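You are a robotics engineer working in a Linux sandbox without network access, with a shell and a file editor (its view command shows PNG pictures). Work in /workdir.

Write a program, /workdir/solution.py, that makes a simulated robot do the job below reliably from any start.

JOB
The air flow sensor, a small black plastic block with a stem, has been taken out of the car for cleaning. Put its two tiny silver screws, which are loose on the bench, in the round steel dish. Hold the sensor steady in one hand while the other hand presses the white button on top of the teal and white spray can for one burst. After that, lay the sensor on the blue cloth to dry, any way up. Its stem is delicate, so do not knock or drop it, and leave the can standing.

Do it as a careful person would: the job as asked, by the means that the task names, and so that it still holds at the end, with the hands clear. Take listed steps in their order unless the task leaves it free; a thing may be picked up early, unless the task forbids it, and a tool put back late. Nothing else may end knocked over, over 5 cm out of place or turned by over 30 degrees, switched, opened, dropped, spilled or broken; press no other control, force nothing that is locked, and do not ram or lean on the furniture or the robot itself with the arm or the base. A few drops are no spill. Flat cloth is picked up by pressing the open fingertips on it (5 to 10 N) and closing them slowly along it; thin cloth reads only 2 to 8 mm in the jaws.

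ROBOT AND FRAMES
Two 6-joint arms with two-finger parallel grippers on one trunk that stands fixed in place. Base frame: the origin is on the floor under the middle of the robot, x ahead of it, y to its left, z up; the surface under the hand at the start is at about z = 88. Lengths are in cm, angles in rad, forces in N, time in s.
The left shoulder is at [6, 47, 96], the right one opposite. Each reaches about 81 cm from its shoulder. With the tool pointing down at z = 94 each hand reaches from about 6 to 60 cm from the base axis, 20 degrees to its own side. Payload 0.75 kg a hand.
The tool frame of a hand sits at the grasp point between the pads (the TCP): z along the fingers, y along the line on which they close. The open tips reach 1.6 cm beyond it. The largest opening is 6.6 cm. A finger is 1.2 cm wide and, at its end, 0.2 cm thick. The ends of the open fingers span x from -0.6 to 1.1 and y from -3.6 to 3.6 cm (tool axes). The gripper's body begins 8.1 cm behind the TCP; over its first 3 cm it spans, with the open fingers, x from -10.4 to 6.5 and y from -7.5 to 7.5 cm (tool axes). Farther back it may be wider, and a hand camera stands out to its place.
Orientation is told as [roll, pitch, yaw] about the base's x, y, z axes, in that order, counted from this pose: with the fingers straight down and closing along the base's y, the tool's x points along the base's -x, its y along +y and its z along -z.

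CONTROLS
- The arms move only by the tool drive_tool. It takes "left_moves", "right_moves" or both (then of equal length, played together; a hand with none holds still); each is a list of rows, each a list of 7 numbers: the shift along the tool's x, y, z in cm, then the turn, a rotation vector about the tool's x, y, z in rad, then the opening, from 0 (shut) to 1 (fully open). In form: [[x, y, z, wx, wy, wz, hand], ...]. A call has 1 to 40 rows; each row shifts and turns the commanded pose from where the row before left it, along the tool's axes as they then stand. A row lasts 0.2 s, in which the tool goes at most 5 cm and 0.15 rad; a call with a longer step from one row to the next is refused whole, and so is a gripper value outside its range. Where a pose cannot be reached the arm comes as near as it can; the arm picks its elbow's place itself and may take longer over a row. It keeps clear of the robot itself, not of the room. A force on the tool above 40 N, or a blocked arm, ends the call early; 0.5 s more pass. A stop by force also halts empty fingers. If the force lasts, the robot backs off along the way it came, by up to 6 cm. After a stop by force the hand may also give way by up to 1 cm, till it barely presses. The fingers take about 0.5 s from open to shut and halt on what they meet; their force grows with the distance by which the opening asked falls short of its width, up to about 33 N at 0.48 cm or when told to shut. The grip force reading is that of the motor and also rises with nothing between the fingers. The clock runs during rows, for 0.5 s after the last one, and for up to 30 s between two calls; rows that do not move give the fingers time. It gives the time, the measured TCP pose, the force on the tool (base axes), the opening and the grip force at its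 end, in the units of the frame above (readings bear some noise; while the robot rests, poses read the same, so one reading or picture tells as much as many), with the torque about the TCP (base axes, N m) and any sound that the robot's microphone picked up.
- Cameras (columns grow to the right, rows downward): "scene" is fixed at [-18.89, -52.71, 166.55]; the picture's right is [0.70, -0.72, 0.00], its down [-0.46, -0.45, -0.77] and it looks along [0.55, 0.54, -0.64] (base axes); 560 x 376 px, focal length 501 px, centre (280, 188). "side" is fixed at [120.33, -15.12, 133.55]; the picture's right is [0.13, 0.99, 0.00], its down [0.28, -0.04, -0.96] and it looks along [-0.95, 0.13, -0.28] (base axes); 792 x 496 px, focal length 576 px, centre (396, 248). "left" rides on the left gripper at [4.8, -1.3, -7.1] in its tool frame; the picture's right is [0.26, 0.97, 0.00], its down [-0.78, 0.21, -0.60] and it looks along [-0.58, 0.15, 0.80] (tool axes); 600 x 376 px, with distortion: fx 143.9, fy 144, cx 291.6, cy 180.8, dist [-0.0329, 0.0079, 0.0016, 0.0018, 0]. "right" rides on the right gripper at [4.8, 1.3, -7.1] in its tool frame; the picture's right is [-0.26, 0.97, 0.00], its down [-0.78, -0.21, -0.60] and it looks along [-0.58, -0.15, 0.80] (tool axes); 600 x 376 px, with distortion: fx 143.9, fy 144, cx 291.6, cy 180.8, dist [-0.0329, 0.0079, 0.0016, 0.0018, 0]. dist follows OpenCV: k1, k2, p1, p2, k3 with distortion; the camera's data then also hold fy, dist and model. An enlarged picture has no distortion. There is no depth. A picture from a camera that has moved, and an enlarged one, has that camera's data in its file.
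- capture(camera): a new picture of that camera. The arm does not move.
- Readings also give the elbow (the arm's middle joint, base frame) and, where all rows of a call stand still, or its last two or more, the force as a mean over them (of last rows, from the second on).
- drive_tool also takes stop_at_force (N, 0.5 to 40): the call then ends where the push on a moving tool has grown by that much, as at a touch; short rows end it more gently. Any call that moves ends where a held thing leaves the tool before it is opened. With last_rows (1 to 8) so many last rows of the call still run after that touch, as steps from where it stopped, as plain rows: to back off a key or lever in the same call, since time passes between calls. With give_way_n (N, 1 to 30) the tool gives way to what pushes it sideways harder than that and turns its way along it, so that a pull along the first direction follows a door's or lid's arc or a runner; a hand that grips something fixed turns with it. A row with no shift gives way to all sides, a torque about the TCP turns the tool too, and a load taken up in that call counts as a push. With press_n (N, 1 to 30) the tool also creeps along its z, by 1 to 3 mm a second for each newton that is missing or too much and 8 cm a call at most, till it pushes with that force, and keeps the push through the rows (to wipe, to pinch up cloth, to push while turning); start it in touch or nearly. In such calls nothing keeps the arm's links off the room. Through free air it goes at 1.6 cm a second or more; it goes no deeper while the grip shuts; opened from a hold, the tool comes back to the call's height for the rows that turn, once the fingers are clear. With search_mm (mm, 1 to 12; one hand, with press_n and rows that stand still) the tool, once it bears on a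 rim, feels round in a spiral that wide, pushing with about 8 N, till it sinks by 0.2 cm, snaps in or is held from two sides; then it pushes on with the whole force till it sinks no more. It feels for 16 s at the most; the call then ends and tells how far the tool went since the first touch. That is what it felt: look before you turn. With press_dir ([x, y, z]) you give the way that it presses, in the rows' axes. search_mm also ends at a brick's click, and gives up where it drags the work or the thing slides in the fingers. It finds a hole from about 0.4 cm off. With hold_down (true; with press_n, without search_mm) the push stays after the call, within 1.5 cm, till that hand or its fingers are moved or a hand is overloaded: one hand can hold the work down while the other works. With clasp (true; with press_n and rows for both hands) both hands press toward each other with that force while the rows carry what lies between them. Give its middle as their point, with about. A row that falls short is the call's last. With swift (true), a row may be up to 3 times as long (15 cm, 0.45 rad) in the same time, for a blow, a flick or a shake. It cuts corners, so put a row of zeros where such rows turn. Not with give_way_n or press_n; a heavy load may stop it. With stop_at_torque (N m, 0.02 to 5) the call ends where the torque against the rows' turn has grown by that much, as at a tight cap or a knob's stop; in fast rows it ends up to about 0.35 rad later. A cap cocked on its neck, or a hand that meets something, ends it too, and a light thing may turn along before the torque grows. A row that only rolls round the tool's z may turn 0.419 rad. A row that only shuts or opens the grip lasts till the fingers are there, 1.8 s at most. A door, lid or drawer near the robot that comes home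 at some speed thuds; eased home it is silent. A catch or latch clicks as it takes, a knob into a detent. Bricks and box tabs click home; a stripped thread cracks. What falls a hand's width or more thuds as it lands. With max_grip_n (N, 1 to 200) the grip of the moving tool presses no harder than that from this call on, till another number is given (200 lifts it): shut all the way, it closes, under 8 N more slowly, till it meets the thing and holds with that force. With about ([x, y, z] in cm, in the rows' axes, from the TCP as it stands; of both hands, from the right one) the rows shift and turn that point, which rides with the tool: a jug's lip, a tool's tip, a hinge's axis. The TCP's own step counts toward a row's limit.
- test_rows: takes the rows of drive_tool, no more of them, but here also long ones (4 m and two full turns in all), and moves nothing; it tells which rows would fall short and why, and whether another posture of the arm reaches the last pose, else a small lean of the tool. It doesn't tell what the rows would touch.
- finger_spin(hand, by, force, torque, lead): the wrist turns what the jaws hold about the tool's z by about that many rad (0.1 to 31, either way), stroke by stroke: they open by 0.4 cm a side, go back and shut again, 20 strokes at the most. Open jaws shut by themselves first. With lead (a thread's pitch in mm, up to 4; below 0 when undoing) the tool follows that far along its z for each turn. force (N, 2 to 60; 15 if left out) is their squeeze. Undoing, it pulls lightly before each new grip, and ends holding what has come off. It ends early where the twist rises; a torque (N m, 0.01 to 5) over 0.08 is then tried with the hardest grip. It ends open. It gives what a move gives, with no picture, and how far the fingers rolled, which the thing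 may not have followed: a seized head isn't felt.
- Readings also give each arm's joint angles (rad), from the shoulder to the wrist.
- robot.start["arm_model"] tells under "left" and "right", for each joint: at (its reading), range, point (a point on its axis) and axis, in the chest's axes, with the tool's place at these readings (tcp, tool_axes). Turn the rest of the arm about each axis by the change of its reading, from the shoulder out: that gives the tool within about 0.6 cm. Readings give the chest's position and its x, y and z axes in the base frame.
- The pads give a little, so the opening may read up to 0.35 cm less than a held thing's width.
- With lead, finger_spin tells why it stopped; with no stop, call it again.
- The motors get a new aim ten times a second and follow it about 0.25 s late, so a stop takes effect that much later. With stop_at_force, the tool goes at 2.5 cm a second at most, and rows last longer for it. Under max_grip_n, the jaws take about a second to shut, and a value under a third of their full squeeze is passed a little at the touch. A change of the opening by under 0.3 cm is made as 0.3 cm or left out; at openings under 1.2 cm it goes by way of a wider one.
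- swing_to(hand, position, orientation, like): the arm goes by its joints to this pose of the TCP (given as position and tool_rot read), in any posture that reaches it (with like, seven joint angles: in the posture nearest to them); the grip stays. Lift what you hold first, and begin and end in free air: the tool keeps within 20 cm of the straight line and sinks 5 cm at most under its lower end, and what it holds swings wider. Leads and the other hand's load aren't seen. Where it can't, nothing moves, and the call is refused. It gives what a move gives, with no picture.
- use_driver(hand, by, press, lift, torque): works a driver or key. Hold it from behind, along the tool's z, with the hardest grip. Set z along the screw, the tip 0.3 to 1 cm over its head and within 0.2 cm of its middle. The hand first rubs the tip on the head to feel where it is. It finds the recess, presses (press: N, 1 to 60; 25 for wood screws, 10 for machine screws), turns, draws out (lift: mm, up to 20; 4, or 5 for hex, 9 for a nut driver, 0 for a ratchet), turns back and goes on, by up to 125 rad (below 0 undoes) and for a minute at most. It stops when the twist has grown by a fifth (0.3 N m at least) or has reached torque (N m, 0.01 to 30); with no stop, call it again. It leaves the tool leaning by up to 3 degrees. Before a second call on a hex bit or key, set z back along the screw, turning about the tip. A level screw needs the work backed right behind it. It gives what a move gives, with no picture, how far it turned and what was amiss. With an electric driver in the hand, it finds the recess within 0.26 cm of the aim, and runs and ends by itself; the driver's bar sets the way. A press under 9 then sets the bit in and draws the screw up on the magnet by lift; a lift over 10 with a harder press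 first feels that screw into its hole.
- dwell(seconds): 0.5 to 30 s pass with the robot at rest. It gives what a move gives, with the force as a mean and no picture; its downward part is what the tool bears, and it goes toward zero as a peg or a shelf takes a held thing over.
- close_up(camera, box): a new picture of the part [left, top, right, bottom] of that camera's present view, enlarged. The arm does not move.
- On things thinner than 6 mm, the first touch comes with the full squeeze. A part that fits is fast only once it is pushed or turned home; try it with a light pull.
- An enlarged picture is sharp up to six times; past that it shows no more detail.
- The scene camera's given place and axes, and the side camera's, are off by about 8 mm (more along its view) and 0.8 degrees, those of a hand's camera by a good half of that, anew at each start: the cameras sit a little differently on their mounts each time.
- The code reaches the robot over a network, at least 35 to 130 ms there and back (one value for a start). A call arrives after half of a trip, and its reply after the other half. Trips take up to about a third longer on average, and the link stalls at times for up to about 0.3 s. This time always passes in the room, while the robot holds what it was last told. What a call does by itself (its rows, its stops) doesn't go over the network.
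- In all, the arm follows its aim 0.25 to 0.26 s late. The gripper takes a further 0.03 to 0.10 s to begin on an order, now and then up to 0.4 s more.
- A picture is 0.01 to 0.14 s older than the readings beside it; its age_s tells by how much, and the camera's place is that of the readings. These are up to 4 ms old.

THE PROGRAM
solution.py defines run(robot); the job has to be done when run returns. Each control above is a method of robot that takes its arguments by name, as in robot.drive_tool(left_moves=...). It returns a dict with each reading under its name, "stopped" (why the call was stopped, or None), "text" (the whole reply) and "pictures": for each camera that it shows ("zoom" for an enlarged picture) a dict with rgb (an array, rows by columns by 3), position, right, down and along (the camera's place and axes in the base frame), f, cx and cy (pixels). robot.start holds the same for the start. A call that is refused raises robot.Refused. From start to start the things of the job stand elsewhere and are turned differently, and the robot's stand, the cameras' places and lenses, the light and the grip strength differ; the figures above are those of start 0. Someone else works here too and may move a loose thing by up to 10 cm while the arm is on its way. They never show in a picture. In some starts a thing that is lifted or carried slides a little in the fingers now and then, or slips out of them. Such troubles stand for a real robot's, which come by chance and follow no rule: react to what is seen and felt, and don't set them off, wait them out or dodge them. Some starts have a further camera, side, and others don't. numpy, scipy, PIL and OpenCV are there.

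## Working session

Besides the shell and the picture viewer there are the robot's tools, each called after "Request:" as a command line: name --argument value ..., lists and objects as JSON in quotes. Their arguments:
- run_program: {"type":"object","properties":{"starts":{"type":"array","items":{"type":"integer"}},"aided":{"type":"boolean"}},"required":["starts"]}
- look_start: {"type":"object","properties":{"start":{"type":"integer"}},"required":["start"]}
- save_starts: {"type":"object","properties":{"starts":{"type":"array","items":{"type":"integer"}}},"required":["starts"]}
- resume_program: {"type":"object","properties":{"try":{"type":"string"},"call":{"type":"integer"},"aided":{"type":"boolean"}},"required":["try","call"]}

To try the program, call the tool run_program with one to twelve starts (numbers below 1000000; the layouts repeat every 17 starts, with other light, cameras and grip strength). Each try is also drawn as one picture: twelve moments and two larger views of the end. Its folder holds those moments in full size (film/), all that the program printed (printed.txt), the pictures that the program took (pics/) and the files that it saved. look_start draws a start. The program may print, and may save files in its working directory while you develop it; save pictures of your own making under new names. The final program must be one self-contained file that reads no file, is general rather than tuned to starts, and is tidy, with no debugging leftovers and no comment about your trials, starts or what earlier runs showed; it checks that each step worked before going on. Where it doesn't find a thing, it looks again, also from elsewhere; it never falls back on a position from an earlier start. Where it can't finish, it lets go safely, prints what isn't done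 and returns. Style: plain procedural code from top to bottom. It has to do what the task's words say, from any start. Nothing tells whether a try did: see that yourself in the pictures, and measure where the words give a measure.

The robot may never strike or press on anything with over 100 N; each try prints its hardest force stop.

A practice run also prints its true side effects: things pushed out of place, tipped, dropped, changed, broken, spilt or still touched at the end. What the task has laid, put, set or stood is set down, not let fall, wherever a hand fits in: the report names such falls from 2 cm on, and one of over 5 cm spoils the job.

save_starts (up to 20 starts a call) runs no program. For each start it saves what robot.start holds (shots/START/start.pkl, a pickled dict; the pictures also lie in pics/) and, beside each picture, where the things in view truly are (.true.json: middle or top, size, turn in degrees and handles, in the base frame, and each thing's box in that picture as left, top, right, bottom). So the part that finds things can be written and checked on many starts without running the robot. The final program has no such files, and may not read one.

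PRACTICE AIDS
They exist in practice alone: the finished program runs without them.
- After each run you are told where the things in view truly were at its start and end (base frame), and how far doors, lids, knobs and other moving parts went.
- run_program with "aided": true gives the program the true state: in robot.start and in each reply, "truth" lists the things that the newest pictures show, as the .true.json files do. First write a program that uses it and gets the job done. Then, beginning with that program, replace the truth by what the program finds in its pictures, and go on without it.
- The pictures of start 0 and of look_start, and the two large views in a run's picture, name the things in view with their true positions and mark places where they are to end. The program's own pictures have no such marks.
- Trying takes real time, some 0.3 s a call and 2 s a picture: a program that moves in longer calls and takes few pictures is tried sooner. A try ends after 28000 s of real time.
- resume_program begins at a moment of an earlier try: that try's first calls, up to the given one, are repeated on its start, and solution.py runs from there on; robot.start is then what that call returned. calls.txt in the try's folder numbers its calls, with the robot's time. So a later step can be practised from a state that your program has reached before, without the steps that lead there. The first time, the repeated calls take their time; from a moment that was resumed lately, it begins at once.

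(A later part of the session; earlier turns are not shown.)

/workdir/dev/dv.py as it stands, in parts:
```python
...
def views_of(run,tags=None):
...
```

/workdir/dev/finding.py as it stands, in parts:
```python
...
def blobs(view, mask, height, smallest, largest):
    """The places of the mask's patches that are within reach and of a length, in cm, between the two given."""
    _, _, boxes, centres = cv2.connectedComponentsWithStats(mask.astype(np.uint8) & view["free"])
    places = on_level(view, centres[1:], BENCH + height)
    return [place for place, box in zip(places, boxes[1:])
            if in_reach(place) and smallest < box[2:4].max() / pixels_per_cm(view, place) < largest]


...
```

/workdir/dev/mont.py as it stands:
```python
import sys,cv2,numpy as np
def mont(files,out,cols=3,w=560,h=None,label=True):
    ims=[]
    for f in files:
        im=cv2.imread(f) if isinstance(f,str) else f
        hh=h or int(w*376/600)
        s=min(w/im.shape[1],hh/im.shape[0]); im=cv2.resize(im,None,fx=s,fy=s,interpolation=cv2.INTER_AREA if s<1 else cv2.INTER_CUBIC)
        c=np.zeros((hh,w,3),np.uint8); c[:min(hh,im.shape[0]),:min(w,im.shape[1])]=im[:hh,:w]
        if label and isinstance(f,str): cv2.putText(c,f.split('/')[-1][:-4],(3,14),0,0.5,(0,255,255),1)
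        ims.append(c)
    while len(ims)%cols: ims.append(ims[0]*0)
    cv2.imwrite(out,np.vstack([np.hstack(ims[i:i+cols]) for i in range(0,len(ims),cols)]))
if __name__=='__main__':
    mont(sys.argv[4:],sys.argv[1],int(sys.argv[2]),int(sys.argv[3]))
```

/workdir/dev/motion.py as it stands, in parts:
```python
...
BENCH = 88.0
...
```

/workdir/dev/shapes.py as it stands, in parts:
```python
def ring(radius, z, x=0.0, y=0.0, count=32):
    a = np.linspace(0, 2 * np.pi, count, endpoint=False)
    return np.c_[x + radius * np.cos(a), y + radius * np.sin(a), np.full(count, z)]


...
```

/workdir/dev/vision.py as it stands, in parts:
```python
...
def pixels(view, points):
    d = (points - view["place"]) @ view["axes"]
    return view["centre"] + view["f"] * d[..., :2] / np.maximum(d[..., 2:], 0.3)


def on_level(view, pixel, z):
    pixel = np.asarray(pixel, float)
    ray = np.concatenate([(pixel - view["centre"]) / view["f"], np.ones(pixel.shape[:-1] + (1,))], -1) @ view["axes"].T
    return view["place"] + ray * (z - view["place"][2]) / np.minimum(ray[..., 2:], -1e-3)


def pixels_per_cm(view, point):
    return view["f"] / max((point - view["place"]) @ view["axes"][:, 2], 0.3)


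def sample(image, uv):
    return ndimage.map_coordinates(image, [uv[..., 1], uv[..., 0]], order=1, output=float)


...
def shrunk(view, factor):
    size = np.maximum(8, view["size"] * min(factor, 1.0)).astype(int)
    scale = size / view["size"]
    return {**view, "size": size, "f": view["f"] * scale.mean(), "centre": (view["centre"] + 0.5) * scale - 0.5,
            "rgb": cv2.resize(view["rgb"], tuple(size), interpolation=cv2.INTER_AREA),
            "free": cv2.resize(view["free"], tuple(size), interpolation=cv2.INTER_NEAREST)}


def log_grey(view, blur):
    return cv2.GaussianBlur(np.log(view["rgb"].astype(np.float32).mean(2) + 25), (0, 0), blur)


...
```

```bash
cd /workdir/dev && cat looking.py finding.py shim.py dv.py
```

```text
def wake_cameras(robot):
    cameras.clear()
    for name, picture in robot.start["pictures"].items():
        view = cameras[name] = as_view(picture)
        if name in HANDS:
            arm = arms[name]
            view["place"], view["axes"] = (view["place"] - arm["place"]) @ arm["axes"], arm["axes"].T @ view["axes"]


def hide_fingers(view, hand):
    arm = arms[hand]
    knuckle = prism([(x, arm["width"] / 2 + y) for x in (-1, 2.7) for y in (0.9, 4.6)], -6.0, -3.3)
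    palm = prism([(x, y) for x in (-9, 0) for y in (-9, 9)], -6.5, -3.3)
    for part in fingers(arm["width"], 0.1)["parts"] + [knuckle, knuckle * [1, -1, 1], palm]:
        cover(view, part @ arm["axes"].T + arm["place"])


def whole_view(camera):
    view = dict(cameras[camera])
    if camera in HANDS:
        arm = arms[camera]
        view.update(place=arm["place"] + arm["axes"] @ (view["place"] + arm["mount"]), axes=arm["axes"] @ view["axes"],
                    free=view["free"].copy())
        hide_fingers(view, camera)
    return view


def enlarge(robot, camera, middle, share):
    size = cameras[camera]["size"]
    half = size / 2 * np.clip(share, 1 / 6, 1)
    middle = np.clip(middle, half, size - half)
    box = [int(v) for v in (*(middle - half), *(middle + half))]
    view = as_view(robot.close_up(camera=camera, box=box)["pictures"]["zoom"])
    if camera in HANDS:
        view["place"] = view["place"] + arms[camera]["axes"] @ arms[camera]["mount"]
        hide_fingers(view, camera)
    return view


def look(robot, camera, point, radius):
    """An enlarged picture of everything within radius cm of the point."""
    whole = whole_view(camera)
    uv = np.clip(pixels(whole, point + radius * np.vstack([np.eye(3), -np.eye(3)]) @ whole["axes"].T), 0, whole["size"])
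    return enlarge(robot, camera, (uv.min(0) + uv.max(0)) / 2, (np.ptp(uv, axis=0) / whole["size"]).max())


def tiles(robot, camera, points, scale):
    """Enlarged pictures, at about scale px a cm, that between them show all of the points that the camera sees."""
    whole = whole_view(camera)
    points = points[sample(whole["free"], pixels(whole, points)) > 0.9]
    uv, shares = pixels(whole, points), np.clip([pixels_per_cm(whole, p) / scale for p in points], 0, 1)
    left = shares > 1 / 8
    shares = np.maximum(shares, 1 / 6)
    while left.sum() > 2:
        shows = (np.abs(uv[:, None] - uv) < 0.45 * shares[:, None, None] * whole["size"]).all(2) & (shares[:, None] < 1.5 * shares)
        best = (shows & left).sum(1).argmax()
        left &= ~shows[best]
        yield enlarge(robot, camera, uv[best], shares[best])


def measure_mount(robot, hand):
    """Finds where the hand's camera sits against the fingertips that it sees."""
    arm, shape = arms[hand], fingers(arms[hand]["width"])
    view = look(robot, hand, arm["place"] + arm["axes"] @ [0, 0, 1.0], 5.0)
    view["free"][:] = 1
    poses = [(arm["place"] + depth * view["axes"][:, 2], arm["axes"]) for depth in np.arange(-2.4, 2.5, 0.3)]
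    slack = [2, 2, 2, 0.008, 0.008, 0.008]
    score, place, axes = max((fit(view, shape, *pose[1:], slack, 0.4) for pose in match(view, shape, poses, 2.2)[:8]),
                             key=lambda result: result[0])
    if score > 0.3:
        arm["mount"] = arm["mount"] + (arm["place"] - place + (arm["axes"] - axes) @ shape["middle"]) @ arm["axes"]
    return score


def bench_points(spacing):
    points = np.array([[x, y, BENCH] for x in np.arange(20, 73, spacing) for y in np.arange(-56, 57, spacing)])
    return points[in_reach(points)]


def in_reach(points):
    distance = np.min([np.linalg.norm((points - shoulder(hand))[..., :2], axis=-1) for hand in HANDS], 0)
    return (distance < 78) & (points[..., 0] > 17) & (points[..., 0] < 74) & (np.abs(points[..., 1]) < 58)


def heading_to(hand, point):
    return np.arctan2(point[1] - shoulder(hand)[1], point[0] - shoulder(hand)[0])


def lookout(hand, target):
    """Joints from which the hand looks at the target from above everything on the bench."""
    for tilt in (0.35, 0.2, 0.5, 0.05, 0.65, 0.8):
        axes = pointing(heading_to(hand, target), tilt)
        q = joints_for(hand, target - 26 / np.cos(tilt) * axes[:, 2], axes)
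        if joint_room(q) > 0.1 and clearance(hand, q, FULL_OPENING) > 3:
            return q


def resting(shape, down):
    """The turn and the lift that rest a shape on the side that faces down."""
    down = np.array(down) / np.linalg.norm(down)
    axes = turn_y(-np.arccos(-down[2])).T @ turn_z(-np.arctan2(down[1], down[0]))
    return axes, -(np.vstack(shape["parts"]) @ axes.T)[:, 2].min()


def poses_at(shape, point, level=BENCH):
    poses = []
    for down, turns in shape["sides"]:
        side, lift = resting(shape, down)
        for yaw in np.arange(turns) * 2 * np.pi / turns:
            axes = turn_z(yaw) @ side
            poses.append((np.r_[(point - axes @ shape["middle"])[:2], level + lift], axes))
    return poses


def middle_of(thing):
    return thing["place"] + thing["axes"] @ thing["shape"]["middle"]


def refine(view, shape, poses, radius, tries=1):
    results = [fit(view, shape, place, axes, shape["slack"], 3 / shape["scale"])
               for _, place, axes in match(view, shape, poses, radius)[:tries]]
    score, place, axes = max(results, key=lambda result: result[0])
    return {"shape": shape, "score": score, "place": place, "axes": axes}


def colours(view):
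    """The picture's red, green and blue, with the cast taken out that the grey bench shows."""
    rgb = cv2.GaussianBlur(view["rgb"].astype(np.float32), (0, 0), 1.0) + 1
    uv = pixels(view, bench_points(2))
    u, v = uv[sample(view["free"], uv) > 0.9].astype(int).T
    cast = np.median(rgb[v, u], 0) if len(u) > 300 else np.ones(3)
    return np.moveaxis(rgb * np.clip(cast.mean() / cast, 0.8, 1.25), 2, 0)


def blobs(view, mask, height, smallest, largest):
    """The places of the mask's patches that are within reach and of a length, in cm, between the two given."""
    _, _, boxes, centres = cv2.connectedComponentsWithStats(mask.astype(np.uint8) & view["free"])
    places = on_level(view, centres[1:], BENCH + height)
    return [place for place, box in zip(places, boxes[1:])
            if in_reach(place) and smallest < box[2:4].max() / pixels_per_cm(view, place) < largest]


def cans_in(view):
    r, g, b = colours(view)
    teal = cv2.morphologyEx(((g > 1.6 * r) & (b > 0.8 * g) & (b < 1.3 * g)).astype(np.uint8), cv2.MORPH_CLOSE, np.ones((5, 5)))
    found = [refine(view, CAN, poses_at(CAN, place), 6.0) for place in blobs(view, teal, 11.5, 3, 24)]
    return [refine(view, CAN, poses_at(CAN, can["place"]), 2.0) for can in found]


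def dishes_in(view):
    points = bench_points(7)
    points = points[sample(view["free"], pixels(view, points + DISH_RIM * UP)) > 0.9]
    if len(points) == 0:
        return []
    rough = match(view, DISH, [(point, np.eye(3)) for point in points], 5.0)[:5]
    return [refine(view, DISH, [pose[1:]], 2.0) for pose in rough if in_reach(pose[1])]


def is_blue(view):
    r, g, b = colours(view)
    return ((b > 1.4 * r) & (b > 1.1 * g) & (g > 1.12 * r) & (b > 100)).astype(np.uint8)


def cloths_in(view):
    grid = np.stack([*np.meshgrid(np.arange(15, 85, 0.5), np.arange(-65, 65, 0.5)), np.full((260, 140), BENCH)], -1)
    plan = (sample(is_blue(view) & view["free"], pixels(view, grid)) > 0.5).astype(np.uint8)
    plan = cv2.morphologyEx(plan, cv2.MORPH_OPEN, np.ones((5, 5)))
    found = []
    for contour in cv2.findContours(plan, cv2.RETR_EXTERNAL, cv2.CHAIN_APPROX_SIMPLE)[0]:
        corners = cv2.convexHull(grid[contour[:, 0, 1], contour[:, 0, 0], :2].astype(np.float32))
        centre, sides, _ = cv2.minAreaRect(corners)
        if max(sides) < 27:
            found.append({"score": cv2.contourArea(corners) / 400, "place": np.r_[centre, BENCH], "corners": corners})
    return found


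def sensors_in(view):
    light = view["rgb"].max(2)
    size = np.clip(int(9 * pixels_per_cm(view, on_level(view, view["size"] / 2, BENCH))), 15, 300)
    ground = cv2.morphologyEx(cv2.medianBlur(light, 5), cv2.MORPH_CLOSE, np.ones((size, size)))
    dark = cv2.morphologyEx((light < 0.6 * ground).astype(np.uint8), cv2.MORPH_OPEN, np.ones((3, 3)))
    return [refine(view, SENSOR, poses_at(SENSOR, place), 3.5, 8) for place in blobs(view, dark, 3.0, 3.5, 12)]


def screws_in(view):
    scale = pixels_per_cm(view, on_level(view, view["size"] / 2, BENCH))
    view = shrunk(view, 20 / scale)
    scale = np.clip(scale, 8, 20)
    detail = np.abs(log_grey(view, 0.07 * scale) - log_grey(view, 0.25 * scale))
    noise = np.median(detail[view["free"] > 0]) if view["free"].any() else 1.0
    marked = cv2.dilate((detail > max(0.035, 7 * noise)).astype(np.uint8), np.ones((int(0.4 * scale),) * 2))
    return [refine(view, SCREW, poses_at(SCREW, place), 1.3, 3) for place in blobs(view, marked, 1.0, 0.7, 5.0)]

import pickle as _pickle
class _Spy:
    def __init__(s,r): s.r=r; s.start=r.start; s.Refused=r.Refused; s.log=[]; s.truth={}; s.n=0; s.keep(r.start)
    def keep(s,r):
        if 'truth' in r: s.last_truth=r['truth']
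    def __getattr__(s,k):
        f=getattr(s.r,k)
        def g(**a):
            r=f(**a); s.n+=1; s.keep(r)
            e={x:y for x,y in r.items() if x!='pictures'}; e['call']=(k,a); e['n']=s.n; e['tag']=TAG[0]
            e['pictures']={c:dict(p) for c,p in r.get('pictures',{}).items()}
            e['arms']={h:dict(v) for h,v in arms.items()}; e['things']=dict(things)
            s.log.append(e); return r
        return g
TAG=['']
_run=run
def run(robot):
    np.set_printoptions(precision=2,suppress=True,linewidth=200)
    spy=_Spy(robot)
    try: _run(spy)
    finally: _pickle.dump({'start':robot.start,'log':spy.log},open('log.pkl','wb'))
import os,pickle,glob,json,sys,time
D=os.path.dirname(os.path.abspath(__file__)) if '__file__' in dir() else '.'
from mont import mont
def draw(view,shape,place,axes,im=None,col=(0,0,255),sp=4):
    im=np.ascontiguousarray(view['rgb'][:,:,::-1]) if im is None else im
    for u in pixels(view,outline(view,shape,place,axes,sp)[0]):
        if abs(u).max()<3000: cv2.circle(im,tuple((u*16).astype(int)),12,col,-1,cv2.LINE_AA,4)
    return im
def label(im,t,y=18,col=(0,255,255)):
    cv2.putText(im,str(t),(4,y),0,0.55,(0,0,0),3); cv2.putText(im,str(t),(4,y),0,0.55,col,1); return im
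def logof(run): return pickle.load(open(f'/workdir/runs/{run}/log.pkl','rb'))
np.set_printoptions(precision=2,suppress=True,linewidth=200)
def views_of(run,tags=None):
    L=logof(run)
    class R: start=L['start']
    wake_arms(R); wake_cameras(R); T={}
    for e in [L['start']]+L['log']:
        for t in e.get('truth',[]): T.setdefault(t['name'],{})[tuple(t['centre'])]=t
    out=[]
    for e in L['log']:
        if 'zoom' in e['pictures'] and (tags is None or e['tag'] in tags):
            v=as_view(e['pictures']['zoom']); h=e['call'][1]['camera']; arms.update(e['arms'])
            if h in HANDS: v['place']=v['place']+arms[h]['axes']@arms[h]['mount']; hide_fingers(v,h)
            v.update(cam=h,n=e['n'],tag=e['tag'],arms=e['arms'],things=e['things'],truth=e.get('truth',[])); out.append(v)
    return L,out,{k:list(v.values()) for k,v in T.items()}
SURVEY=sorted(os.path.basename(p) for p in glob.glob('/workdir/runs/009_*'))
```

```bash
cd /workdir/dev && cat exphead.py exp1.py exp2.py exp4.py t10.py t11.py mont.py common.py; ls /workdir /workdir/runs /workdir/shots; nproc
```

```text
def zoom(robot,cam,X,half):
    if cam in HANDS:
        a=arms[cam]; s=MIRROR[cam]
        pos=a['place']+a['axes']@[4.8,1.3*s,-7.1]; Rc=a['axes']@np.array([[-0.256*s,0.967,0],[-0.776,-0.205*s,-0.596],[-0.577,-0.153*s,0.802]]).T
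        f,cx,cy,W,H=143.9,291.6,180.8,600,376
    else:
        p=robot.start['pictures'][cam]; pos=p['position']; Rc=np.array([p['right'],p['down'],p['along']]).T; f,cx,cy=p['f'],p['cx'],p['cy']; H,W=p['rgb'].shape[:2]
    d=(X-pos)@Rc; u=cx+f*d[0]/d[2]; v=cy+f*d[1]/d[2]
    hh=np.clip(f*half/d[2],H/12,H/2); w=hh*W/H
    u=np.clip(u,w,W-w); v=np.clip(v,hh,H-hh)
    return robot.close_up(camera=cam,box=[int(u-w),int(v-hh),int(u+w),int(v+hh)])
def best(hands,target,width,touching,tilts,back=8,pref=0.3):
    out=[]
    for h in hands:
        for hd in np.radians(np.arange(-180,180,15)):
            for t in np.radians(tilts):
                R=pointing(hd,t); P=target-1.0*R[:,2]; q=joints_for(h,P,R); q2=joints_for(h,P-back*R[:,2],R)
                room=min(joint_room(q),joint_room(q2))
                if room<0: continue
                c=min(clearance(h,q,width,touching),clearance(h,q2,width,touching))
                out.append((min(c,2.5)+2*min(room,0.4)-abs(t-pref)-0.3*abs(q[5])-0.3*abs(q[3]),h,P,R,np.degrees(hd),np.degrees(t),c,room))
    o=max(out,key=lambda o:o[0]); print('best',o[1],o[2],np.round(o[4:],2)); return o[1:4]
def show(h,tag,r=None):
    a=arms[h]; print(tag,h,'at',a['place'],'F',a['force'],'w',a['width'],'sag',(a['sag']*1000).round(),'lead',((a['aim']-a['q'])*1000).round(), r and [l for l in r['text'].split('\n') if 'ound' in l or 'hear' in l])

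def zoom(robot,cam,X,half):
    if cam in HANDS:
        a=arms[cam]; s=MIRROR[cam]
        pos=a['place']+a['axes']@[4.8,1.3*s,-7.1]; Rc=a['axes']@np.array([[-0.256*s,0.967,0],[-0.776,-0.205*s,-0.596],[-0.577,-0.153*s,0.802]]).T
        f,cx,cy,W,H=143.9,291.6,180.8,600,376
    else:
        p=robot.start['pictures'][cam]; pos=p['position']; Rc=np.array([p['right'],p['down'],p['along']]).T; f,cx,cy=p['f'],p['cx'],p['cy']; H,W=p['rgb'].shape[:2]
    d=(X-pos)@Rc; u=cx+f*d[0]/d[2]; v=cy+f*d[1]/d[2]
    hh=np.clip(f*half/d[2],H/12,H/2); w=hh*W/H
    u=np.clip(u,w,W-w); v=np.clip(v,hh,H-hh)
    return robot.close_up(camera=cam,box=[int(u-w),int(v-hh),int(u+w),int(v+hh)])
def best(hands,target,width,touching,tilts,back=8,pref=0.3):
    out=[]
    for h in hands:
        for hd in np.radians(np.arange(-180,180,15)):
            for t in np.radians(tilts):
                R=pointing(hd,t); P=target-1.0*R[:,2]; q=joints_for(h,P,R); q2=joints_for(h,P-back*R[:,2],R)
                room=min(joint_room(q),joint_room(q2))
                if room<0: continue
                c=min(clearance(h,q,width,touching),clearance(h,q2,width,touching))
                out.append((min(c,2.5)+2*min(room,0.4)-abs(t-pref)-0.3*abs(q[5])-0.3*abs(q[3]),h,P,R,np.degrees(hd),np.degrees(t),c,room))
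    o=max(out,key=lambda o:o[0]); print('best',o[1],o[2],np.round(o[4:],2)); return o[1:4]
def show(h,tag,r=None):
    a=arms[h]; print(tag,h,'at',a['place'],'F',a['force'],'w',a['width'],'sag',(a['sag']*1000).round(),'lead',((a['aim']-a['q'])*1000).round(), r and [l for l in r['text'].split('\n') if 'ound' in l or 'hear' in l])
def run(robot):
    wake_arms(robot); T=robot.start['truth']
    get=lambda n:[np.array(t['centre']) for t in T if t['name']==n]
    things['can']=get('sensor cleaner can')[0]; things['dish']=get('steel parts dish')[0]; things['sensor']=get('air flow sensor')[0]
    for i,c in enumerate(get('cross-head screw')): things[f'screw{i}']=c
    home={h:arms[h]['q'] for h in HANDS}
    for h in HANDS:
        TAG[0]='tips'; zoom(robot,h,arms[h]['place']+arms[h]['axes']@[0,0,1.6],4)
    for name in [n for n in things if 'screw' in n]:
        S=things[name]*[1,1,0]+[0,0,89.5]
        h,P,R=best(['left'],S,3.0,('bench',name),[0,10,20,30,38,45])
        travel(robot,h,joints_for(h,P-9*R[:,2],R)); set_fingers(robot,h,3.0); show(h,'hover')
        TAG[0]='screw9'; zoom(robot,h,S,5)
        reach(robot,h,P-3.5*R[:,2],R); show(h,'near'); TAG[0]='screw3'; zoom(robot,h,S,2.5)
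        reach(robot,h,P,R,0.7); show(h,'down'); TAG[0]='screw0'; zoom(robot,h,S,2.2)
        set_fingers(robot,h,0,6); show(h,'shut'); del things[name]
        follow(robot,h,[joints_for(h,P+6*UP,R)],1.5); show(h,'up'); TAG[0]='held'; zoom(robot,h,arms[h]['place']+R[:,2],2.2)
        D=things['dish']*[1,1,0]+[0,0,89.5+DISH_FLOOR+0.3]
        _,P,R=best([h],D,1.5,('bench',),[0,10,20,30,38,45])
        travel(robot,h,joints_for(h,P+6*UP,R),2.0); show(h,'over'); TAG[0]='dish'; zoom(robot,h,D,9)
        reach(robot,h,P,R,0.7); show(h,'in'); set_fingers(robot,h,2.0,4)
        follow(robot,h,[joints_for(h,P+6*UP,R)],1.5); TAG[0]='indish'; zoom(robot,h,D,5)
    h='left'
    B=things['can']*[1,1,0]+[0,0,108]
    hd=np.arctan2(*(B-shoulder(h))[[1,0]])
    for t in np.radians(np.arange(20,80,2)):
        R=pointing(hd,t); P=B-R@[0.6,0,1.6]; q=joints_for(h,P,R)
        if q[2]>0.88 and q[4]<2: break
    print('press tilt',np.degrees(t),q)
    travel(robot,h,joints_for(h,P-9*R[:,2]+2*UP,R)); TAG[0]='button9'; zoom(robot,h,B-2*UP,5)
    reach(robot,h,P-2*R[:,2]+2*UP,R); TAG[0]='button3'; zoom(robot,h,B-1*UP,3.5)
    set_fingers(robot,h,0); reach(robot,h,P+1*UP,R); zoom(robot,h,B,3); show(h,'above')
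    TAG[0]='press'
    sag=arms[h]['sag']; lead=sag+JOINT_FRICTION*np.sign(joints_for(h,P-UP,R)-joints_for(h,P,R))
    for d in [0.5,0,-0.5,-1,-1.5,-2,-2.5,-3,-3.5,-4]:
        q=joints_for(h,P+d*UP,R)
        r=drive(robot,h,[q+lead]*2); show(h,f'press {d}',r)
        if d==-2: print(r['text'])
        if d in (0,-2,-4): zoom(robot,'side',B,5)
    follow(robot,h,[joints_for(h,P+4*UP,R)],1.5); show(h,'off')
    travel(robot,h,home[h])

exec_=None
def run(robot):
    wake_arms(robot); T=robot.start['truth']
    get=lambda n:[t for t in T if t['name']==n][0]
    things['can']=np.array(get('sensor cleaner can')['centre']); things['dish']=np.array(get('steel parts dish')['centre'])
    t=get('air flow sensor'); Rs=turn_z(np.radians(t['yaw'])); S=np.array(t['centre'])*[1,1,0]+[0,0,88]-Rs@[-0.05,0.26,0]; things['sensor']=S
    C=np.array(get('shop cloth')['centre']); h='right'; home=arms[h]['q']
    A=np.vstack(SENSOR['solids']); out=[]
    for d,down in ((1,[0.93,0.27,-0.25]),(-1,[-0.95,-0.2,-0.27])):
        down=np.array(down)/np.linalg.norm(down)
        for a in np.radians([25,32,40,48]):
            for flip in (1,-1):
                z=np.array([d*np.sin(a),0,-np.cos(a)]); y=np.array([0,flip,0.]); Rg=np.c_[np.cross(y,z),y,z]; Pg=np.array([-0.3,0.68,5.55])-0.9*z
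                R=Rs@Rg; P=S+Rs@Pg; q=joints_for(h,P,R); q2=joints_for(h,P-8*R[:,2],R)
                room=min(joint_room(q),joint_room(q2))
                if room<0: continue
                c=min(clearance(h,q,6.6,('sensor',)),clearance(h,q2,6.6))
                if c<1: continue
                lay=Rotation.align_vectors([-UP],[down])[0].as_matrix(); keep=things.pop('sensor')
                for yaw in np.radians(np.arange(0,360,20)):
                    Rl=turn_z(yaw)@lay; O=C*[1,1,0]-(Rl@[0,0,4])*[1,1,0]+UP*(88.25-(A@Rl.T)[:,2].min())
                    R2=Rl@Rg; P2=O+Rl@Pg; q3=joints_for(h,P2,R2); q4=joints_for(h,P2+7*UP,R2); room2=min(joint_room(q3),joint_room(q4))
                    if room2<0: continue
                    c2=min(clearance(h,q3,5,('bench',)),clearance(h,q4,5))
                    out.append((min(c,3)+min(c2,3)+3*min(room,.3)+3*min(room2,.3)+0.5*d-abs(a-0.65),d,np.degrees(a),flip,c,c2,room,room2,P,R,P2,R2,Pg,Rg))
                things['sensor']=keep
    o=max(out,key=lambda o:o[0]); print(np.array(o[:8])); P,R,P2,R2,Pg,Rg=o[8:]
    travel(robot,h,joints_for(h,P-8*R[:,2],R)); TAG[0]='sensor8'; zoom(robot,h,S+4*UP,6)
    reach(robot,h,P-3.5*R[:,2],R); TAG[0]='sensor3'; zoom(robot,h,S+4*UP,4.5)
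    reach(robot,h,P,R,0.7); zoom(robot,h,S+4*UP,4.5); show(h,'at')
    r=set_fingers(robot,h,0,8,max_grip_n=20); show(h,'shut',r); print(r[h+'_grasp_force']); del things['sensor']
    follow(robot,h,[joints_for(h,P+6*UP,R)],1.5); TAG[0]='heldsensor'; zoom(robot,h,arms[h]['place']+2*R[:,2],4.5); show(h,'up')
    travel(robot,h,joints_for(h,P2+7*UP,R2),2.0,3); zoom(robot,h,arms[h]['place']+2*R2[:,2],4.5)
    reach(robot,h,P2+1.2*UP,R2,1.0); zoom(robot,'side',P2,6)
    for dz in (0.9,0.6,0.3,0,-0.3,-0.6):
        q=joints_for(h,P2+dz*UP,R2); way=np.sign(joints_for(h,P2-UP,R2)-joints_for(h,P2+UP,R2))
        r=drive(robot,h,[q+arms[h]['sag']+way*JOINT_FRICTION]); print(dz,arms[h]['place']-P2,arms[h]['force'],[l for l in r['text'].split('\n') if 'heard' in l])
    zoom(robot,'side',P2,6); print([t for t in robot.last_truth if t['name']=='air flow sensor'])
    r=set_fingers(robot,h,5.4,8); show(h,'open',r)
    zoom(robot,'side',P2,6)
    follow(robot,h,[joints_for(h,arms[h]['place']-7*R2[:,2]+UP,R2)],1.0); TAG[0]='laid'; zoom(robot,h,P2,6); zoom(robot,'side',P2,6)
    print([t for t in robot.last_truth if t['name']=='air flow sensor'])
    travel(robot,h,home)
def run(robot):
    wake_arms(robot); wake_cameras(robot); home={h:arms[h]['q'] for h in HANDS}
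    for h in HANDS:
        TAG[0]='mount'; print(h,measure_mount(robot,h),arms[h]['mount'])
    P=bench_points(4)
    for c in cameras:
        if c not in HANDS:
            TAG[0]='tile'; print(c,len(list(tiles(robot,c,P,14))))
    for h,targets in (('left',[(35,10),(52,5)]),('right',[(35,-12),(48,-32)])):
        for t in targets:
            t=np.array([*t,BENCH]); q=lookout(h,t)
            if q is None: print('none',h,t); continue
            travel(robot,h,q); TAG[0]='wide'; enlarge(robot,h,np.array([300,90]),0.7)
            TAG[0]='tile'; print(h,t,arms[h]['q'],len(list(tiles(robot,h,P[np.linalg.norm(P-t,axis=1)<22],14))))
        for w in (3,0):
            set_fingers(robot,h,w); TAG[0]='fingers'; enlarge(robot,h,np.array([300,188]),1)
        set_fingers(robot,h,6.6)
        travel(robot,h,home[h])
for f in 'motion shapes vision looking finding dv'.split(): exec(open(f+'.py').read())
for d,_ in SENSOR['sides']: a,l=resting(SENSOR,d); assert np.allclose(a@d/np.linalg.norm(d),-UP),(d,a@d)
from common import load
def rep(F,t):
    F=sorted(F,key=lambda f:-f['score']); g=[f for f in F if np.linalg.norm((f['place']-t)[:2])<4.5]; b=[f for f in F if np.linalg.norm((f['place']-t)[:2])>=4.5]
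    return (f"{g[0]['score']:.2f}/{np.linalg.norm((g[0]['place']-t)[:2]):.1f}" if g else '   --   ')+(f"({b[0]['score']:.2f})" if b else '      ')
for kind,fn in (('sensor cleaner can',cans_in),('steel parts dish',dishes_in),('shop cloth',cloths_in),('air flow sensor',sensors_in)):
    if kind[:5] not in sys.argv[1:] and len(sys.argv)>1: continue
    print(kind); t0=time.time()
    for run in SURVEY:
        L,V,T=views_of(run,['wide']); t=np.array(T[kind][0]['centre'])
        print(run[9:],' '.join(rep(fn(v),t) for v in [cameras['scene'],cameras['side']]+V))
    print(time.time()-t0)
for f in 'motion shapes vision looking finding dv'.split(): exec(open(f+'.py').read())
def crop(v,f,half,txt):
    im=draw(v,f['shape'],f['place'],f['axes'],sp=5); c=pixels(v,middle_of(f)); r=int(half*pixels_per_cm(v,middle_of(f)))+2
    raw=cv2.getRectSubPix(np.ascontiguousarray(v['rgb'][:,:,::-1]),(2*r,2*r),tuple(map(float,c))); im=cv2.resize(raw,(160,160),interpolation=cv2.INTER_CUBIC)
    for u in pixels(v,outline(v,f['shape'],f['place'],f['axes'],r/12)[0]): cv2.circle(im,tuple((((u-c)*80/r+79.5)*16).astype(int)),6,(0,0,255),-1,cv2.LINE_AA,4)
    cv2.putText(im,txt,(2,12),0,0.42,(0,255,255),1); return im
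if __name__=='__main__':
  good=[];bad=[];t0=time.time()
  for run in SURVEY+['008_start21','008_start33']:
    L,V,T=views_of(run,['tile']); S=np.array([t['centre'] for t in T['cross-head screw']]); out=[[] for _ in S]; fb=[]
    for v in V:
        for f in screws_in(v):
            d=np.linalg.norm((S-f['place'])[:,:2],axis=1); st='S' if f['axes'][2,2]>.8 else 'L'; txt=f"{run[9:]} {v['cam'][:2]}{v['n']} {st} {f['score']:.2f}"
            if d.min()<(2.6 if v['cam'] not in HANDS else 4): out[d.argmin()].append(f"{v['cam'][:2]}{st}{f['score']:.2f}"[:].replace('0.','')); good.append((f['score'],crop(v,f,2,txt)))
            else: fb.append(f['score']); bad.append((f['score'],crop(v,f,2,txt)))
    print(run[9:],' | '.join(' '.join(o) for o in out),'|| false',len(fb),np.sort(fb)[::-1][:5])
  print(time.time()-t0)
  good.sort(key=lambda x:x[0]); bad.sort(key=lambda x:-x[0])
  mont([g[1] for g in good[:36]]+[g[1] for g in bad[:60]],'m.png',12,160)
import sys,cv2,numpy as np
def mont(files,out,cols=3,w=560,h=None,label=True):
    ims=[]
    for f in files:
        im=cv2.imread(f) if isinstance(f,str) else f
        hh=h or int(w*376/600)
        s=min(w/im.shape[1],hh/im.shape[0]); im=cv2.resize(im,None,fx=s,fy=s,interpolation=cv2.INTER_AREA if s<1 else cv2.INTER_CUBIC)
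        c=np.zeros((hh,w,3),np.uint8); c[:min(hh,im.shape[0]),:min(w,im.shape[1])]=im[:hh,:w]
        if label and isinstance(f,str): cv2.putText(c,f.split('/')[-1][:-4],(3,14),0,0.5,(0,255,255),1)
        ims.append(c)
    while len(ims)%cols: ims.append(ims[0]*0)
    cv2.imwrite(out,np.vstack([np.hstack(ims[i:i+cols]) for i in range(0,len(ims),cols)]))
if __name__=='__main__':
    mont(sys.argv[4:],sys.argv[1],int(sys.argv[2]),int(sys.argv[3]))
import pickle,json,glob,numpy as np,cv2
def load(i):
    s=pickle.load(open(f'/workdir/shots/{i}/start.pkl','rb'))
    seen={}
    for f in sorted(glob.glob(f'/workdir/shots/{i}/pics/*.true.json')):
        for t in json.load(open(f))['things']:
            seen[(t['name'],tuple(t['centre']))]=t
    return s,list(seen.values())
/workdir:
dev
pics
runs
shots
solution.py
start0

/workdir/runs:
002_start0
003_start0
004_start0
005_start0
006_start0
006_start8
007_start0
008_start21
008_start33
009_start17
009_start18
009_start19
009_start20
009_start22
009_start23
009_start24
009_start25
009_start26
009_start27
009_start28
009_start29

/workdir/shots:
0
1
10
11
12
13
14
15
16
2
3
4
5
6
7
8
9
2
```

View /workdir/start0/pics/000_scene.png

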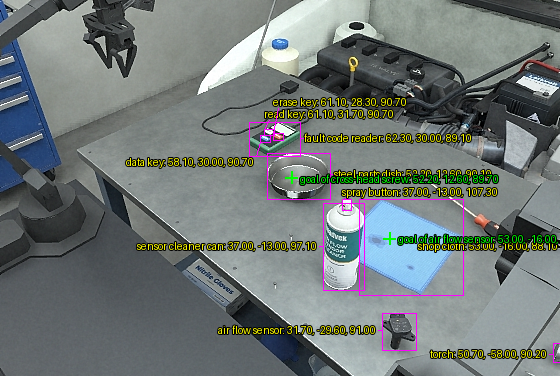

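View /workdir/start0/pics/000_side.png

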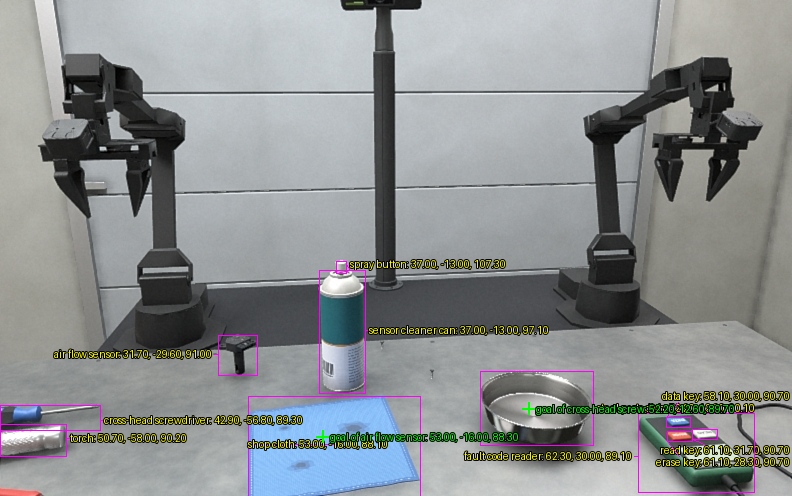

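```bash
cd /workdir/dev && cat > t12.py <<'E'
for f in 'motion shapes vision looking finding dv'.split(): exec(open(f+'.py').read())
# features of every blob
rows=[]
for run in SURVEY+['008_start21','008_start33']:
    L,V,T=views_of(run,['tile']); S=np.array([t['centre'] for t in T['cross-head screw']])
    for v in V:
        scale = pixels_per_cm(v, on_level(v, v["size"] / 2, BENCH))
        view = shrunk(v, 20 / scale); scale = np.clip(scale, 8, 20)
        detail = np.abs(log_grey(view, 0.07 * scale) - log_grey(view, 0.25 * scale))
        noise = np.median(detail[view["free"] > 0]) if view["free"].any() else 1.0
        marked = cv2.dilate((detail > max(0.035, 7 * noise)).astype(np.uint8), np.ones((int(0.4 * scale),) * 2))
        for p in blobs(view, marked, 1.0, 0.7, 5.0):
            d=np.linalg.norm((S-p)[:,:2],axis=1); c=pixels(view,p); s=pixels_per_cm(view,p)
            rg=np.vstack([ring(r*s,0,*c,48)[:,:2] for r in (1.7,2.0,2.3)])
            ok=sample(view['free'],rg)>0.9
            busy=sample(marked,rg)[ok].mean() if ok.any() else 1
            col=np.array([sample(view['rgb'][...,k],rg)[ok] for k in range(3)]) if ok.any() else np.ones((3,1))
            med=np.median(col,1); ray=(p-view['place']); obl=np.degrees(np.arccos(-ray[2]/np.linalg.norm(ray)))
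            peak=sample(cv2.dilate(detail,np.ones((int(s),)*2)),c[None])[0]
            rows.append((run[9:],v['cam'],v['n'],d.min(),busy,ok.mean(),med.mean(),med.max()/med.min(),obl,peak,*p[:2],s))
pickle.dump(rows,open('/tmp/rows.pkl','wb'))
A=np.array([r[3:] for r in rows]); print(len(A))
for r in rows:
    if r[3]<3: print(r[:3],np.array(r[3:]))
E
time python3 t12.py | head -150
```

```text
2185
('17', 'scene', 4) [  2.87   0.13   1.   124.05   1.11  67.21   0.51  34.84   0.8   11.12]
('17', 'scene', 7) [  2.79   0.13   1.   123.69   1.11  67.19   0.42  34.92   0.77  15.72]
('17', 'side', 8) [  2.63   0.04   1.   133.29   1.1   66.96   0.48  37.76  -1.63  13.9 ]
('17', 'side', 8) [  2.66   0.08   0.56 144.44   1.1   66.55   0.46  26.8   -8.36  14.16]
('17', 'side', 9) [  2.8    0.05   1.   133.58   1.09  66.92   0.51  37.84  -1.8   15.43]
('17', 'side', 9) [  2.7    0.26   1.   144.28   1.1   66.56   0.44  26.54  -8.46  15.69]
('17', 'side', 10) [  2.7    0.04   1.   132.91   1.1   66.94   0.66  37.8   -1.7   10.75]
('17', 'side', 10) [  2.7    0.23   1.   144.34   1.1   66.56   0.54  26.53  -8.47  10.94]
('17', 'left', 14) [  0.89   0.02   1.   195.8    1.04  42.66   0.5   26.72  -5.16  11.17]
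('17', 'left', 14) [  0.89   0.03   1.   184.84   1.02  39.75   0.43  38.12   1.79  10.14]
('17', 'left', 15) [  1.03   0.01   0.66 189.89   1.03  42.46   0.52  26.72  -4.98  13.43]
('17', 'left', 15) [  0.89   0.03   1.   173.69   1.02  39.68   0.48  38.05   1.82  12.17]
('17', 'left', 16) [  0.8    0.     1.   205.72   1.04  42.85   0.41  26.76  -5.35   8.3 ]
('17', 'left', 16) [  0.79   0.     1.   196.27   1.02  40.16   0.37  38.33   1.48   7.5 ]
('17', 'left', 19) [  0.53   0.     0.58 233.1    1.02  31.93   0.58  38.23   1.04  19.03]
('17', 'left', 20) [  0.49   0.     1.   237.26   1.03  31.45   0.37  38.06   1.33  12.76]
('17', 'right', 29) [  0.77   0.     1.   181.27   1.05  31.44   0.38  26.68  -5.29  14.9 ]
('17', 'right', 29) [  1.4    0.01   1.   124.11   1.05  44.32   0.3   37.98   2.38  10.56]
('17', 'right', 30) [  0.88   0.     1.   179.89   1.05  31.67   0.37  26.67  -5.13  10.41]
('17', 'right', 30) [  1.38   0.02   1.   123.47   1.05  44.28   0.33  37.91   2.37   7.41]
('17', 'right', 31) [  0.78   0.     1.   178.58   1.04  31.43   0.39  26.69  -5.29  16.75]
('17', 'right', 31) [  1.4    0.     1.   121.88   1.05  44.31   0.28  37.98   2.37  11.87]
('18', 'scene', 4) [  1.06   0.     0.95 193.61   1.01  15.65   0.3   33.14   1.15  13.91]
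('18', 'scene', 8) [  1.09   0.     1.   204.63   1.01  15.64   0.34  33.16   1.12  14.05]
('18', 'side', 14) [  0.81   0.     1.   147.33   1.04  67.15   0.42  32.47   2.82  13.37]
('18', 'side', 15) [  0.79   0.     1.   146.83   1.04  67.17   0.61  32.43   2.75  11.12]
('18', 'left', 19) [  1.71   0.29   1.   224.67   1.04  16.39   0.45  24.62  12.99  17.93]
('18', 'left', 19) [  1.29   0.     1.   223.93   1.01  34.75   0.58  33.61   3.33  12.13]
('18', 'left', 20) [  1.71   0.31   1.   230.37   1.04  16.47   0.44  24.67  12.95  14.06]
('18', 'left', 20) [  1.32   0.     1.   227.56   1.01  34.87   0.61  33.74   3.29   9.5 ]
('18', 'left', 21) [  1.31   0.     1.   253.68   1.    34.71   0.55  33.6    3.37  13.95]
('18', 'left', 25) [  1.85   0.     0.58 234.69   1.01  27.04   0.45  33.81   3.87  15.58]
('18', 'right', 35) [  1.17   0.     1.   144.23   1.03  41.1    0.32  32.49   1.15  11.9 ]
('18', 'right', 36) [  1.14   0.28   1.   126.88   1.05  48.78   0.34  22.83  10.78   8.63]
('18', 'right', 36) [  1.03   0.     1.   112.13   1.03  41.25   0.28  32.53   1.28   8.32]
('18', 'right', 37) [  1.53   0.25   1.   162.53   1.05  48.38   0.37  22.89  10.3   13.93]
('18', 'right', 37) [  1.23   0.     1.   144.89   1.03  41.04   0.27  32.47   1.1   13.41]
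('19', 'scene', 4) [  0.28   0.     1.   112.31   1.02  67.57   0.57  32.63  -3.95  11.74]
('19', 'scene', 4) [  0.39   0.     1.   120.16   1.02  64.73   0.55  38.31   8.32  13.21]
('19', 'scene', 7) [  0.27   0.     1.   112.12   1.02  67.55   0.58  32.69  -3.89  11.35]
('19', 'scene', 7) [  0.38   0.     1.   120.     1.02  64.73   0.54  38.32   8.33  12.77]
('19', 'side', 9) [  1.18   0.     1.   137.98   1.02  59.59   0.45  39.15   7.79  13.14]
('19', 'side', 12) [  0.99   0.     1.   137.86   1.03  59.64   0.44  39.05   7.95  11.4 ]
('19', 'side', 13) [  1.1    0.     1.   138.08   1.02  59.61   0.47  39.1    7.86  15.26]
('19', 'left', 16) [  1.62   0.01   1.   133.81   1.04  34.68   0.45  37.85   7.17  13.07]
('19', 'left', 16) [  2.81   0.02   0.72 150.42   1.04  44.61   0.5   31.43  -6.3   11.88]
('19', 'left', 17) [  1.64   0.     1.   143.32   1.04  34.89   0.44  38.02   7.1    9.26]
('19', 'left', 17) [  2.79   0.01   0.7  161.02   1.04  44.62   0.5   31.47  -6.29   8.44]
('19', 'left', 21) [  1.64   0.     0.9  219.12   1.04  22.11   0.4   37.11   7.7   15.11]
('19', 'left', 21) [  2.89   0.     1.   167.44   1.04  41.17   0.36  30.57  -5.84  14.01]
('19', 'right', 31) [  1.83   0.     1.   102.25   1.04  38.03   0.24  32.56  -1.87  12.32]
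('19', 'right', 32) [  2.04   0.     1.   117.73   1.04  38.29   0.24  32.63  -1.66   8.68]
('19', 'right', 33) [  1.81   0.     1.   116.04   1.04  37.99   0.28  32.52  -1.89  14.02]
('20', 'scene', 5) [  1.28   0.     1.   136.73   1.03  43.14   0.33  30.7    7.82  13.91]
('20', 'scene', 10) [  1.34   0.     1.   136.68   1.02  43.13   0.29  30.74   7.76  11.36]
('20', 'scene', 10) [  0.95   0.25   1.   160.37   1.02  38.3    0.33  31.69  -9.7   12.4 ]
('20', 'scene', 11) [  1.27   0.     1.   136.5    1.03  43.14   0.33  30.71   7.83  14.13]
('20', 'scene', 11) [  0.94   0.26   1.   160.2    1.02  38.28   0.41  31.64  -9.71  15.44]
('20', 'side', 14) [  1.33   0.     1.   142.44   1.02  62.87   0.57  31.51  10.16  13.65]
('20', 'left', 18) [  2.99   0.     1.   210.33   1.07  27.32   0.49  28.75   6.84  14.49]
('20', 'left', 19) [  2.95   0.     1.   196.16   1.06  27.4    0.45  28.83   6.81  11.05]
('20', 'left', 20) [  2.93   0.     0.51 206.56   1.05  47.59   0.06  29.13 -10.66  12.18]
('20', 'left', 24) [  2.6    0.19   1.   133.66   1.09  46.     0.06  32.53 -11.14  11.71]
('20', 'right', 33) [  1.07   0.1    1.   183.65   1.04  30.76   0.37  31.44  -7.73  14.06]
('20', 'right', 33) [  1.     0.     0.55 142.85   1.04  48.66   0.27  29.84   9.61  11.1 ]
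('20', 'right', 34) [  1.23   0.12   1.   149.98   1.05  30.97   0.35  31.45  -7.57   9.85]
('20', 'right', 34) [  1.07   0.     0.55 115.2    1.04  48.64   0.27  29.76   9.61   7.82]
('20', 'right', 35) [  1.03   0.09   1.   182.21   1.04  30.69   0.36  31.39  -7.77  15.71]
('20', 'right', 35) [  1.01   0.     0.56 141.39   1.04  48.65   0.27  29.83   9.6   12.39]
('22', 'scene', 3) [  1.2    0.     1.   116.75   1.05  56.2    0.46  30.17  -4.25  16.73]
('22', 'scene', 4) [  1.32   0.     1.   108.02   1.05  57.64   0.33  38.75 -12.05  14.36]
('22', 'scene', 7) [  1.22   0.     1.   108.07   1.05  57.67   0.36  38.86 -12.04  12.74]
('22', 'scene', 8) [  1.24   0.     0.74 108.89   1.05  57.67   0.47  38.87 -12.09  12.52]
('22', 'scene', 8) [  1.25   0.     1.   116.35   1.04  56.19   0.45  30.17  -4.33  13.02]
('22', 'scene', 10) [  1.3    0.     1.   108.15   1.04  57.65   0.39  38.79 -12.08  14.71]
('22', 'scene', 10) [  1.19   0.     1.   116.6    1.05  56.21   0.44  30.17  -4.25  15.29]
('22', 'side', 11) [  0.24   0.     1.   119.53   1.04  59.61   0.44  39.77 -11.2   12.49]
('22', 'side', 13) [  0.23   0.     1.   119.38   1.04  59.61   0.53  39.8  -11.19  12.86]
('22', 'left', 16) [  1.96   0.26   1.   218.1    1.04  39.07   0.33  30.29  -1.71  12.97]
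('22', 'left', 16) [  2.13   0.     0.69 211.34   1.04  43.18   0.47  32.61  -5.01  11.84]
('22', 'left', 17) [  1.92   0.29   1.   220.36   1.04  39.11   0.33  30.35  -1.73   9.27]
('22', 'left', 17) [  2.2    0.     0.67 213.44   1.04  43.22   0.46  32.68  -5.03   8.46]
('22', 'left', 20) [  1.53   0.19   0.66 135.56   1.04  46.83   0.31  41.29 -12.04  12.75]
('22', 'left', 21) [  1.31   0.     1.   200.14   1.03  37.53   0.39  32.37  -3.82  13.68]
('22', 'left', 21) [  1.56   0.22   1.   142.61   1.04  46.89   0.31  41.29 -12.11   9.14]
('22', 'right', 31) [  1.46   0.01   1.   159.11   1.05  33.83   0.29  30.14  -4.59  13.51]
('22', 'right', 31) [  2.36   0.     1.   123.14   1.05  30.75   0.17  38.19 -13.03  13.19]
('22', 'right', 32) [  1.37   0.     1.   153.83   1.06  33.97   0.24  30.14  -4.48   9.55]
('22', 'right', 32) [  2.24   0.     1.   118.57   1.07  30.91   0.18  38.26 -12.92   9.32]
('22', 'right', 33) [  1.53   0.     1.   162.38   1.06  33.73   0.3   30.1   -4.66  15.35]
('22', 'right', 33) [  2.42   0.     1.   124.98   1.05  30.65   0.19  38.13 -13.05  14.99]
('23', 'scene', 5) [  1.95   0.     0.98 191.78   1.03   3.01   0.53  34.93 -10.17  14.02]
('23', 'scene', 7) [  2.06   0.     1.   171.99   1.03   7.76   0.41  31.43  -1.24  13.96]
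('23', 'scene', 7) [  1.96   0.     1.   185.25   1.03   3.01   0.48  34.92 -10.18  14.02]
('23', 'side', 14) [  0.71   0.     1.   125.77   1.02  56.87   0.5   35.62  -7.6   12.08]
('23', 'side', 16) [  0.71   0.     1.   125.98   1.02  56.87   0.65  35.63  -7.6   12.35]
('23', 'left', 19) [  1.81   0.01   1.   234.09   1.04  35.15   0.65  32.54   2.45  11.3 ]
('23', 'left', 20) [  1.86   0.     1.   231.63   1.03  35.07   0.62  32.52   2.52  13.58]
('23', 'left', 21) [  1.65   0.     1.   247.13   1.04  35.37   0.67  32.57   2.28   8.55]
('23', 'left', 25) [  2.97   0.02   1.   223.46   1.03  39.6    0.65  35.49  -5.33  12.  ]
('23', 'left', 26) [  2.32   0.     0.52 212.9    1.03  40.38   0.71  35.79  -5.99  19.09]
('23', 'right', 35) [  1.55   0.     1.   122.92   1.07  31.41   0.27  34.96  -9.75  13.44]
('23', 'right', 35) [  1.7    0.     1.   116.57   1.06  39.16   0.3   31.86  -0.98  12.41]
('23', 'right', 36) [  1.38   0.     1.   120.56   1.07  31.59   0.34  34.92  -9.55   9.49]
('23', 'right', 36) [  1.63   0.     1.   114.9    1.06  39.23   0.24  31.85  -0.91   8.78]
('23', 'right', 37) [  1.57   0.     1.   141.26   1.06  31.35   0.28  34.89  -9.75  15.03]
('23', 'right', 37) [  1.71   0.     1.   134.     1.06  39.15   0.31  31.87  -0.99  13.87]
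('24', 'scene', 4) [  0.99   0.     1.   181.23   1.13  16.86   0.41  29.27  -0.39  13.88]
('24', 'scene', 4) [  1.     0.     1.   184.06   1.14  13.9    0.61  34.34  -3.89  14.08]
('24', 'scene', 8) [  0.99   0.     0.74 181.35   1.12  16.85   0.57  29.28  -0.4   13.76]
('24', 'scene', 8) [  1.01   0.     0.63 184.68   1.14  13.9    0.57  34.32  -3.89  13.96]
('24', 'scene', 10) [  0.99   0.     1.   181.21   1.13  16.85   0.49  29.29  -0.4   14.4 ]
('24', 'scene', 15) [  1.     0.     0.9  181.2    1.13  16.85   0.42  29.29  -0.41  13.64]
('24', 'scene', 15) [  0.99   0.     1.   184.14   1.14  13.9    0.58  34.34  -3.88  13.83]
('24', 'side', 16) [  1.46   0.13   1.   129.55   1.1   66.79   0.48  33.94  -1.82  15.15]
('24', 'side', 16) [  1.18   0.     1.   148.5    1.09  65.61   0.46  28.97   1.43  15.99]
('24', 'side', 17) [  1.44   0.11   1.   131.28   1.1   66.79   0.44  33.95  -1.84  11.62]
('24', 'side', 17) [  1.13   0.     1.   148.27   1.08  65.63   0.56  28.99   1.38  12.26]
('24', 'side', 18) [  1.43   0.13   1.   129.79   1.1   66.8    0.42  33.95  -1.86  16.43]
('24', 'side', 18) [  1.11   0.     1.   147.72   1.09  65.63   0.48  29.     1.37  17.33]
('24', 'left', 21) [  1.3    0.01   1.   220.43   1.05  36.06   0.5   28.57   1.14  14.09]
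('24', 'left', 21) [  1.64   0.2    1.   176.37   1.06  42.2    0.47  33.16  -3.03  12.1 ]
('24', 'left', 22) [  1.19   0.01   1.   247.12   1.04  36.2    0.47  28.65   1.04  10.04]
('24', 'left', 22) [  1.62   0.13   1.   207.75   1.05  42.14   0.42  33.18  -2.96   8.66]
('24', 'left', 26) [  2.01   0.     1.   182.69   1.07  35.67   0.3   34.01  -1.15  13.72]
('24', 'right', 36) [  2.41   0.     1.   105.85   1.09  39.01   0.31  31.55  -1.04  12.47]
('24', 'right', 36) [ 2.24  0.    1.   92.82  1.1  38.46  0.27 36.73 -4.14 11.87]
('24', 'right', 37) [  2.25   0.     1.   120.47   1.08  39.33   0.31  31.57  -0.76   8.71]
('24', 'right', 37) [  2.19   0.     1.   107.75   1.1   38.78   0.28  36.81  -3.86   8.28]
('24', 'right', 38) [  2.41   0.     1.   108.92   1.09  39.02   0.27  31.55  -1.04  14.05]
('24', 'right', 38) [ 2.22  0.    1.   96.18  1.1  38.32  0.26 36.65 -4.23 13.41]
('25', 'scene', 3) [  1.54   0.     0.73 150.2    1.08  63.01   0.52  36.76  15.08  18.3 ]
('25', 'scene', 5) [  1.6    0.     1.   150.94   1.09  62.99   0.51  36.75  15.14  16.13]
('25', 'scene', 7) [  1.72   0.     0.86 151.43   1.09  62.96   0.52  36.73  15.26  12.94]
('25', 'side', 8) [  1.06   0.     1.   138.92   1.07  69.5    0.64  36.15  13.47  11.43]
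('25', 'side', 8) [  0.65   0.01   1.   144.27   1.06  65.21   0.52  49.58  -4.49  13.68]
('25', 'side', 10) [  0.94   0.     1.   138.78   1.07  69.46   0.52  36.29  13.36  13.35]
('25', 'left', 13) [  1.14   0.     1.   155.42   1.04  29.68   0.32  37.69  12.57  14.33]
('25', 'left', 13) [  1.12   0.16   0.62 165.29   1.07  52.18   0.17  50.21  -5.1    9.08]
('25', 'left', 14) [  1.24   0.     1.   133.26   1.05  29.85   0.34  37.81  12.52  10.11]
('25', 'left', 14) [  0.18   0.     0.52 142.38   1.07  51.61   0.05  50.14  -4.12   6.51]
('25', 'right', 27) [  3.     0.07   0.4  109.62   1.06  53.48   0.14  40.2   13.49   8.88]
('25', 'right', 29) [ 2.84  0.01  0.51 95.39  1.06 53.11  0.15 39.98 13.01 10.16]
('25', 'right', 32) [  2.91   0.1    0.46 143.77   2.18  51.6    0.07  52.7   -5.08  10.85]
('25', 'right', 33) [ 1.25  0.19  1.   77.93  1.08 51.82  0.26 49.45 -2.88  7.69]
('26', 'scene', 4) [  0.59   0.     1.   181.2    1.05  18.96   0.62  32.76  -0.62  14.08]
('26', 'scene', 4) [  0.59   0.     1.   188.69   1.04  17.78   0.62  37.05  -7.52  14.24]
('26', 'scene', 14) [  0.6    0.     1.   207.38   1.03  17.78   0.62  37.06  -7.51  14.38]
('26', 'scene', 16) [  0.6    0.     0.86 215.98   1.04  18.96   0.56  32.75  -0.61  14.69]
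real	0m5.519s
user	0m5.642s
sys	0m0.222s
```

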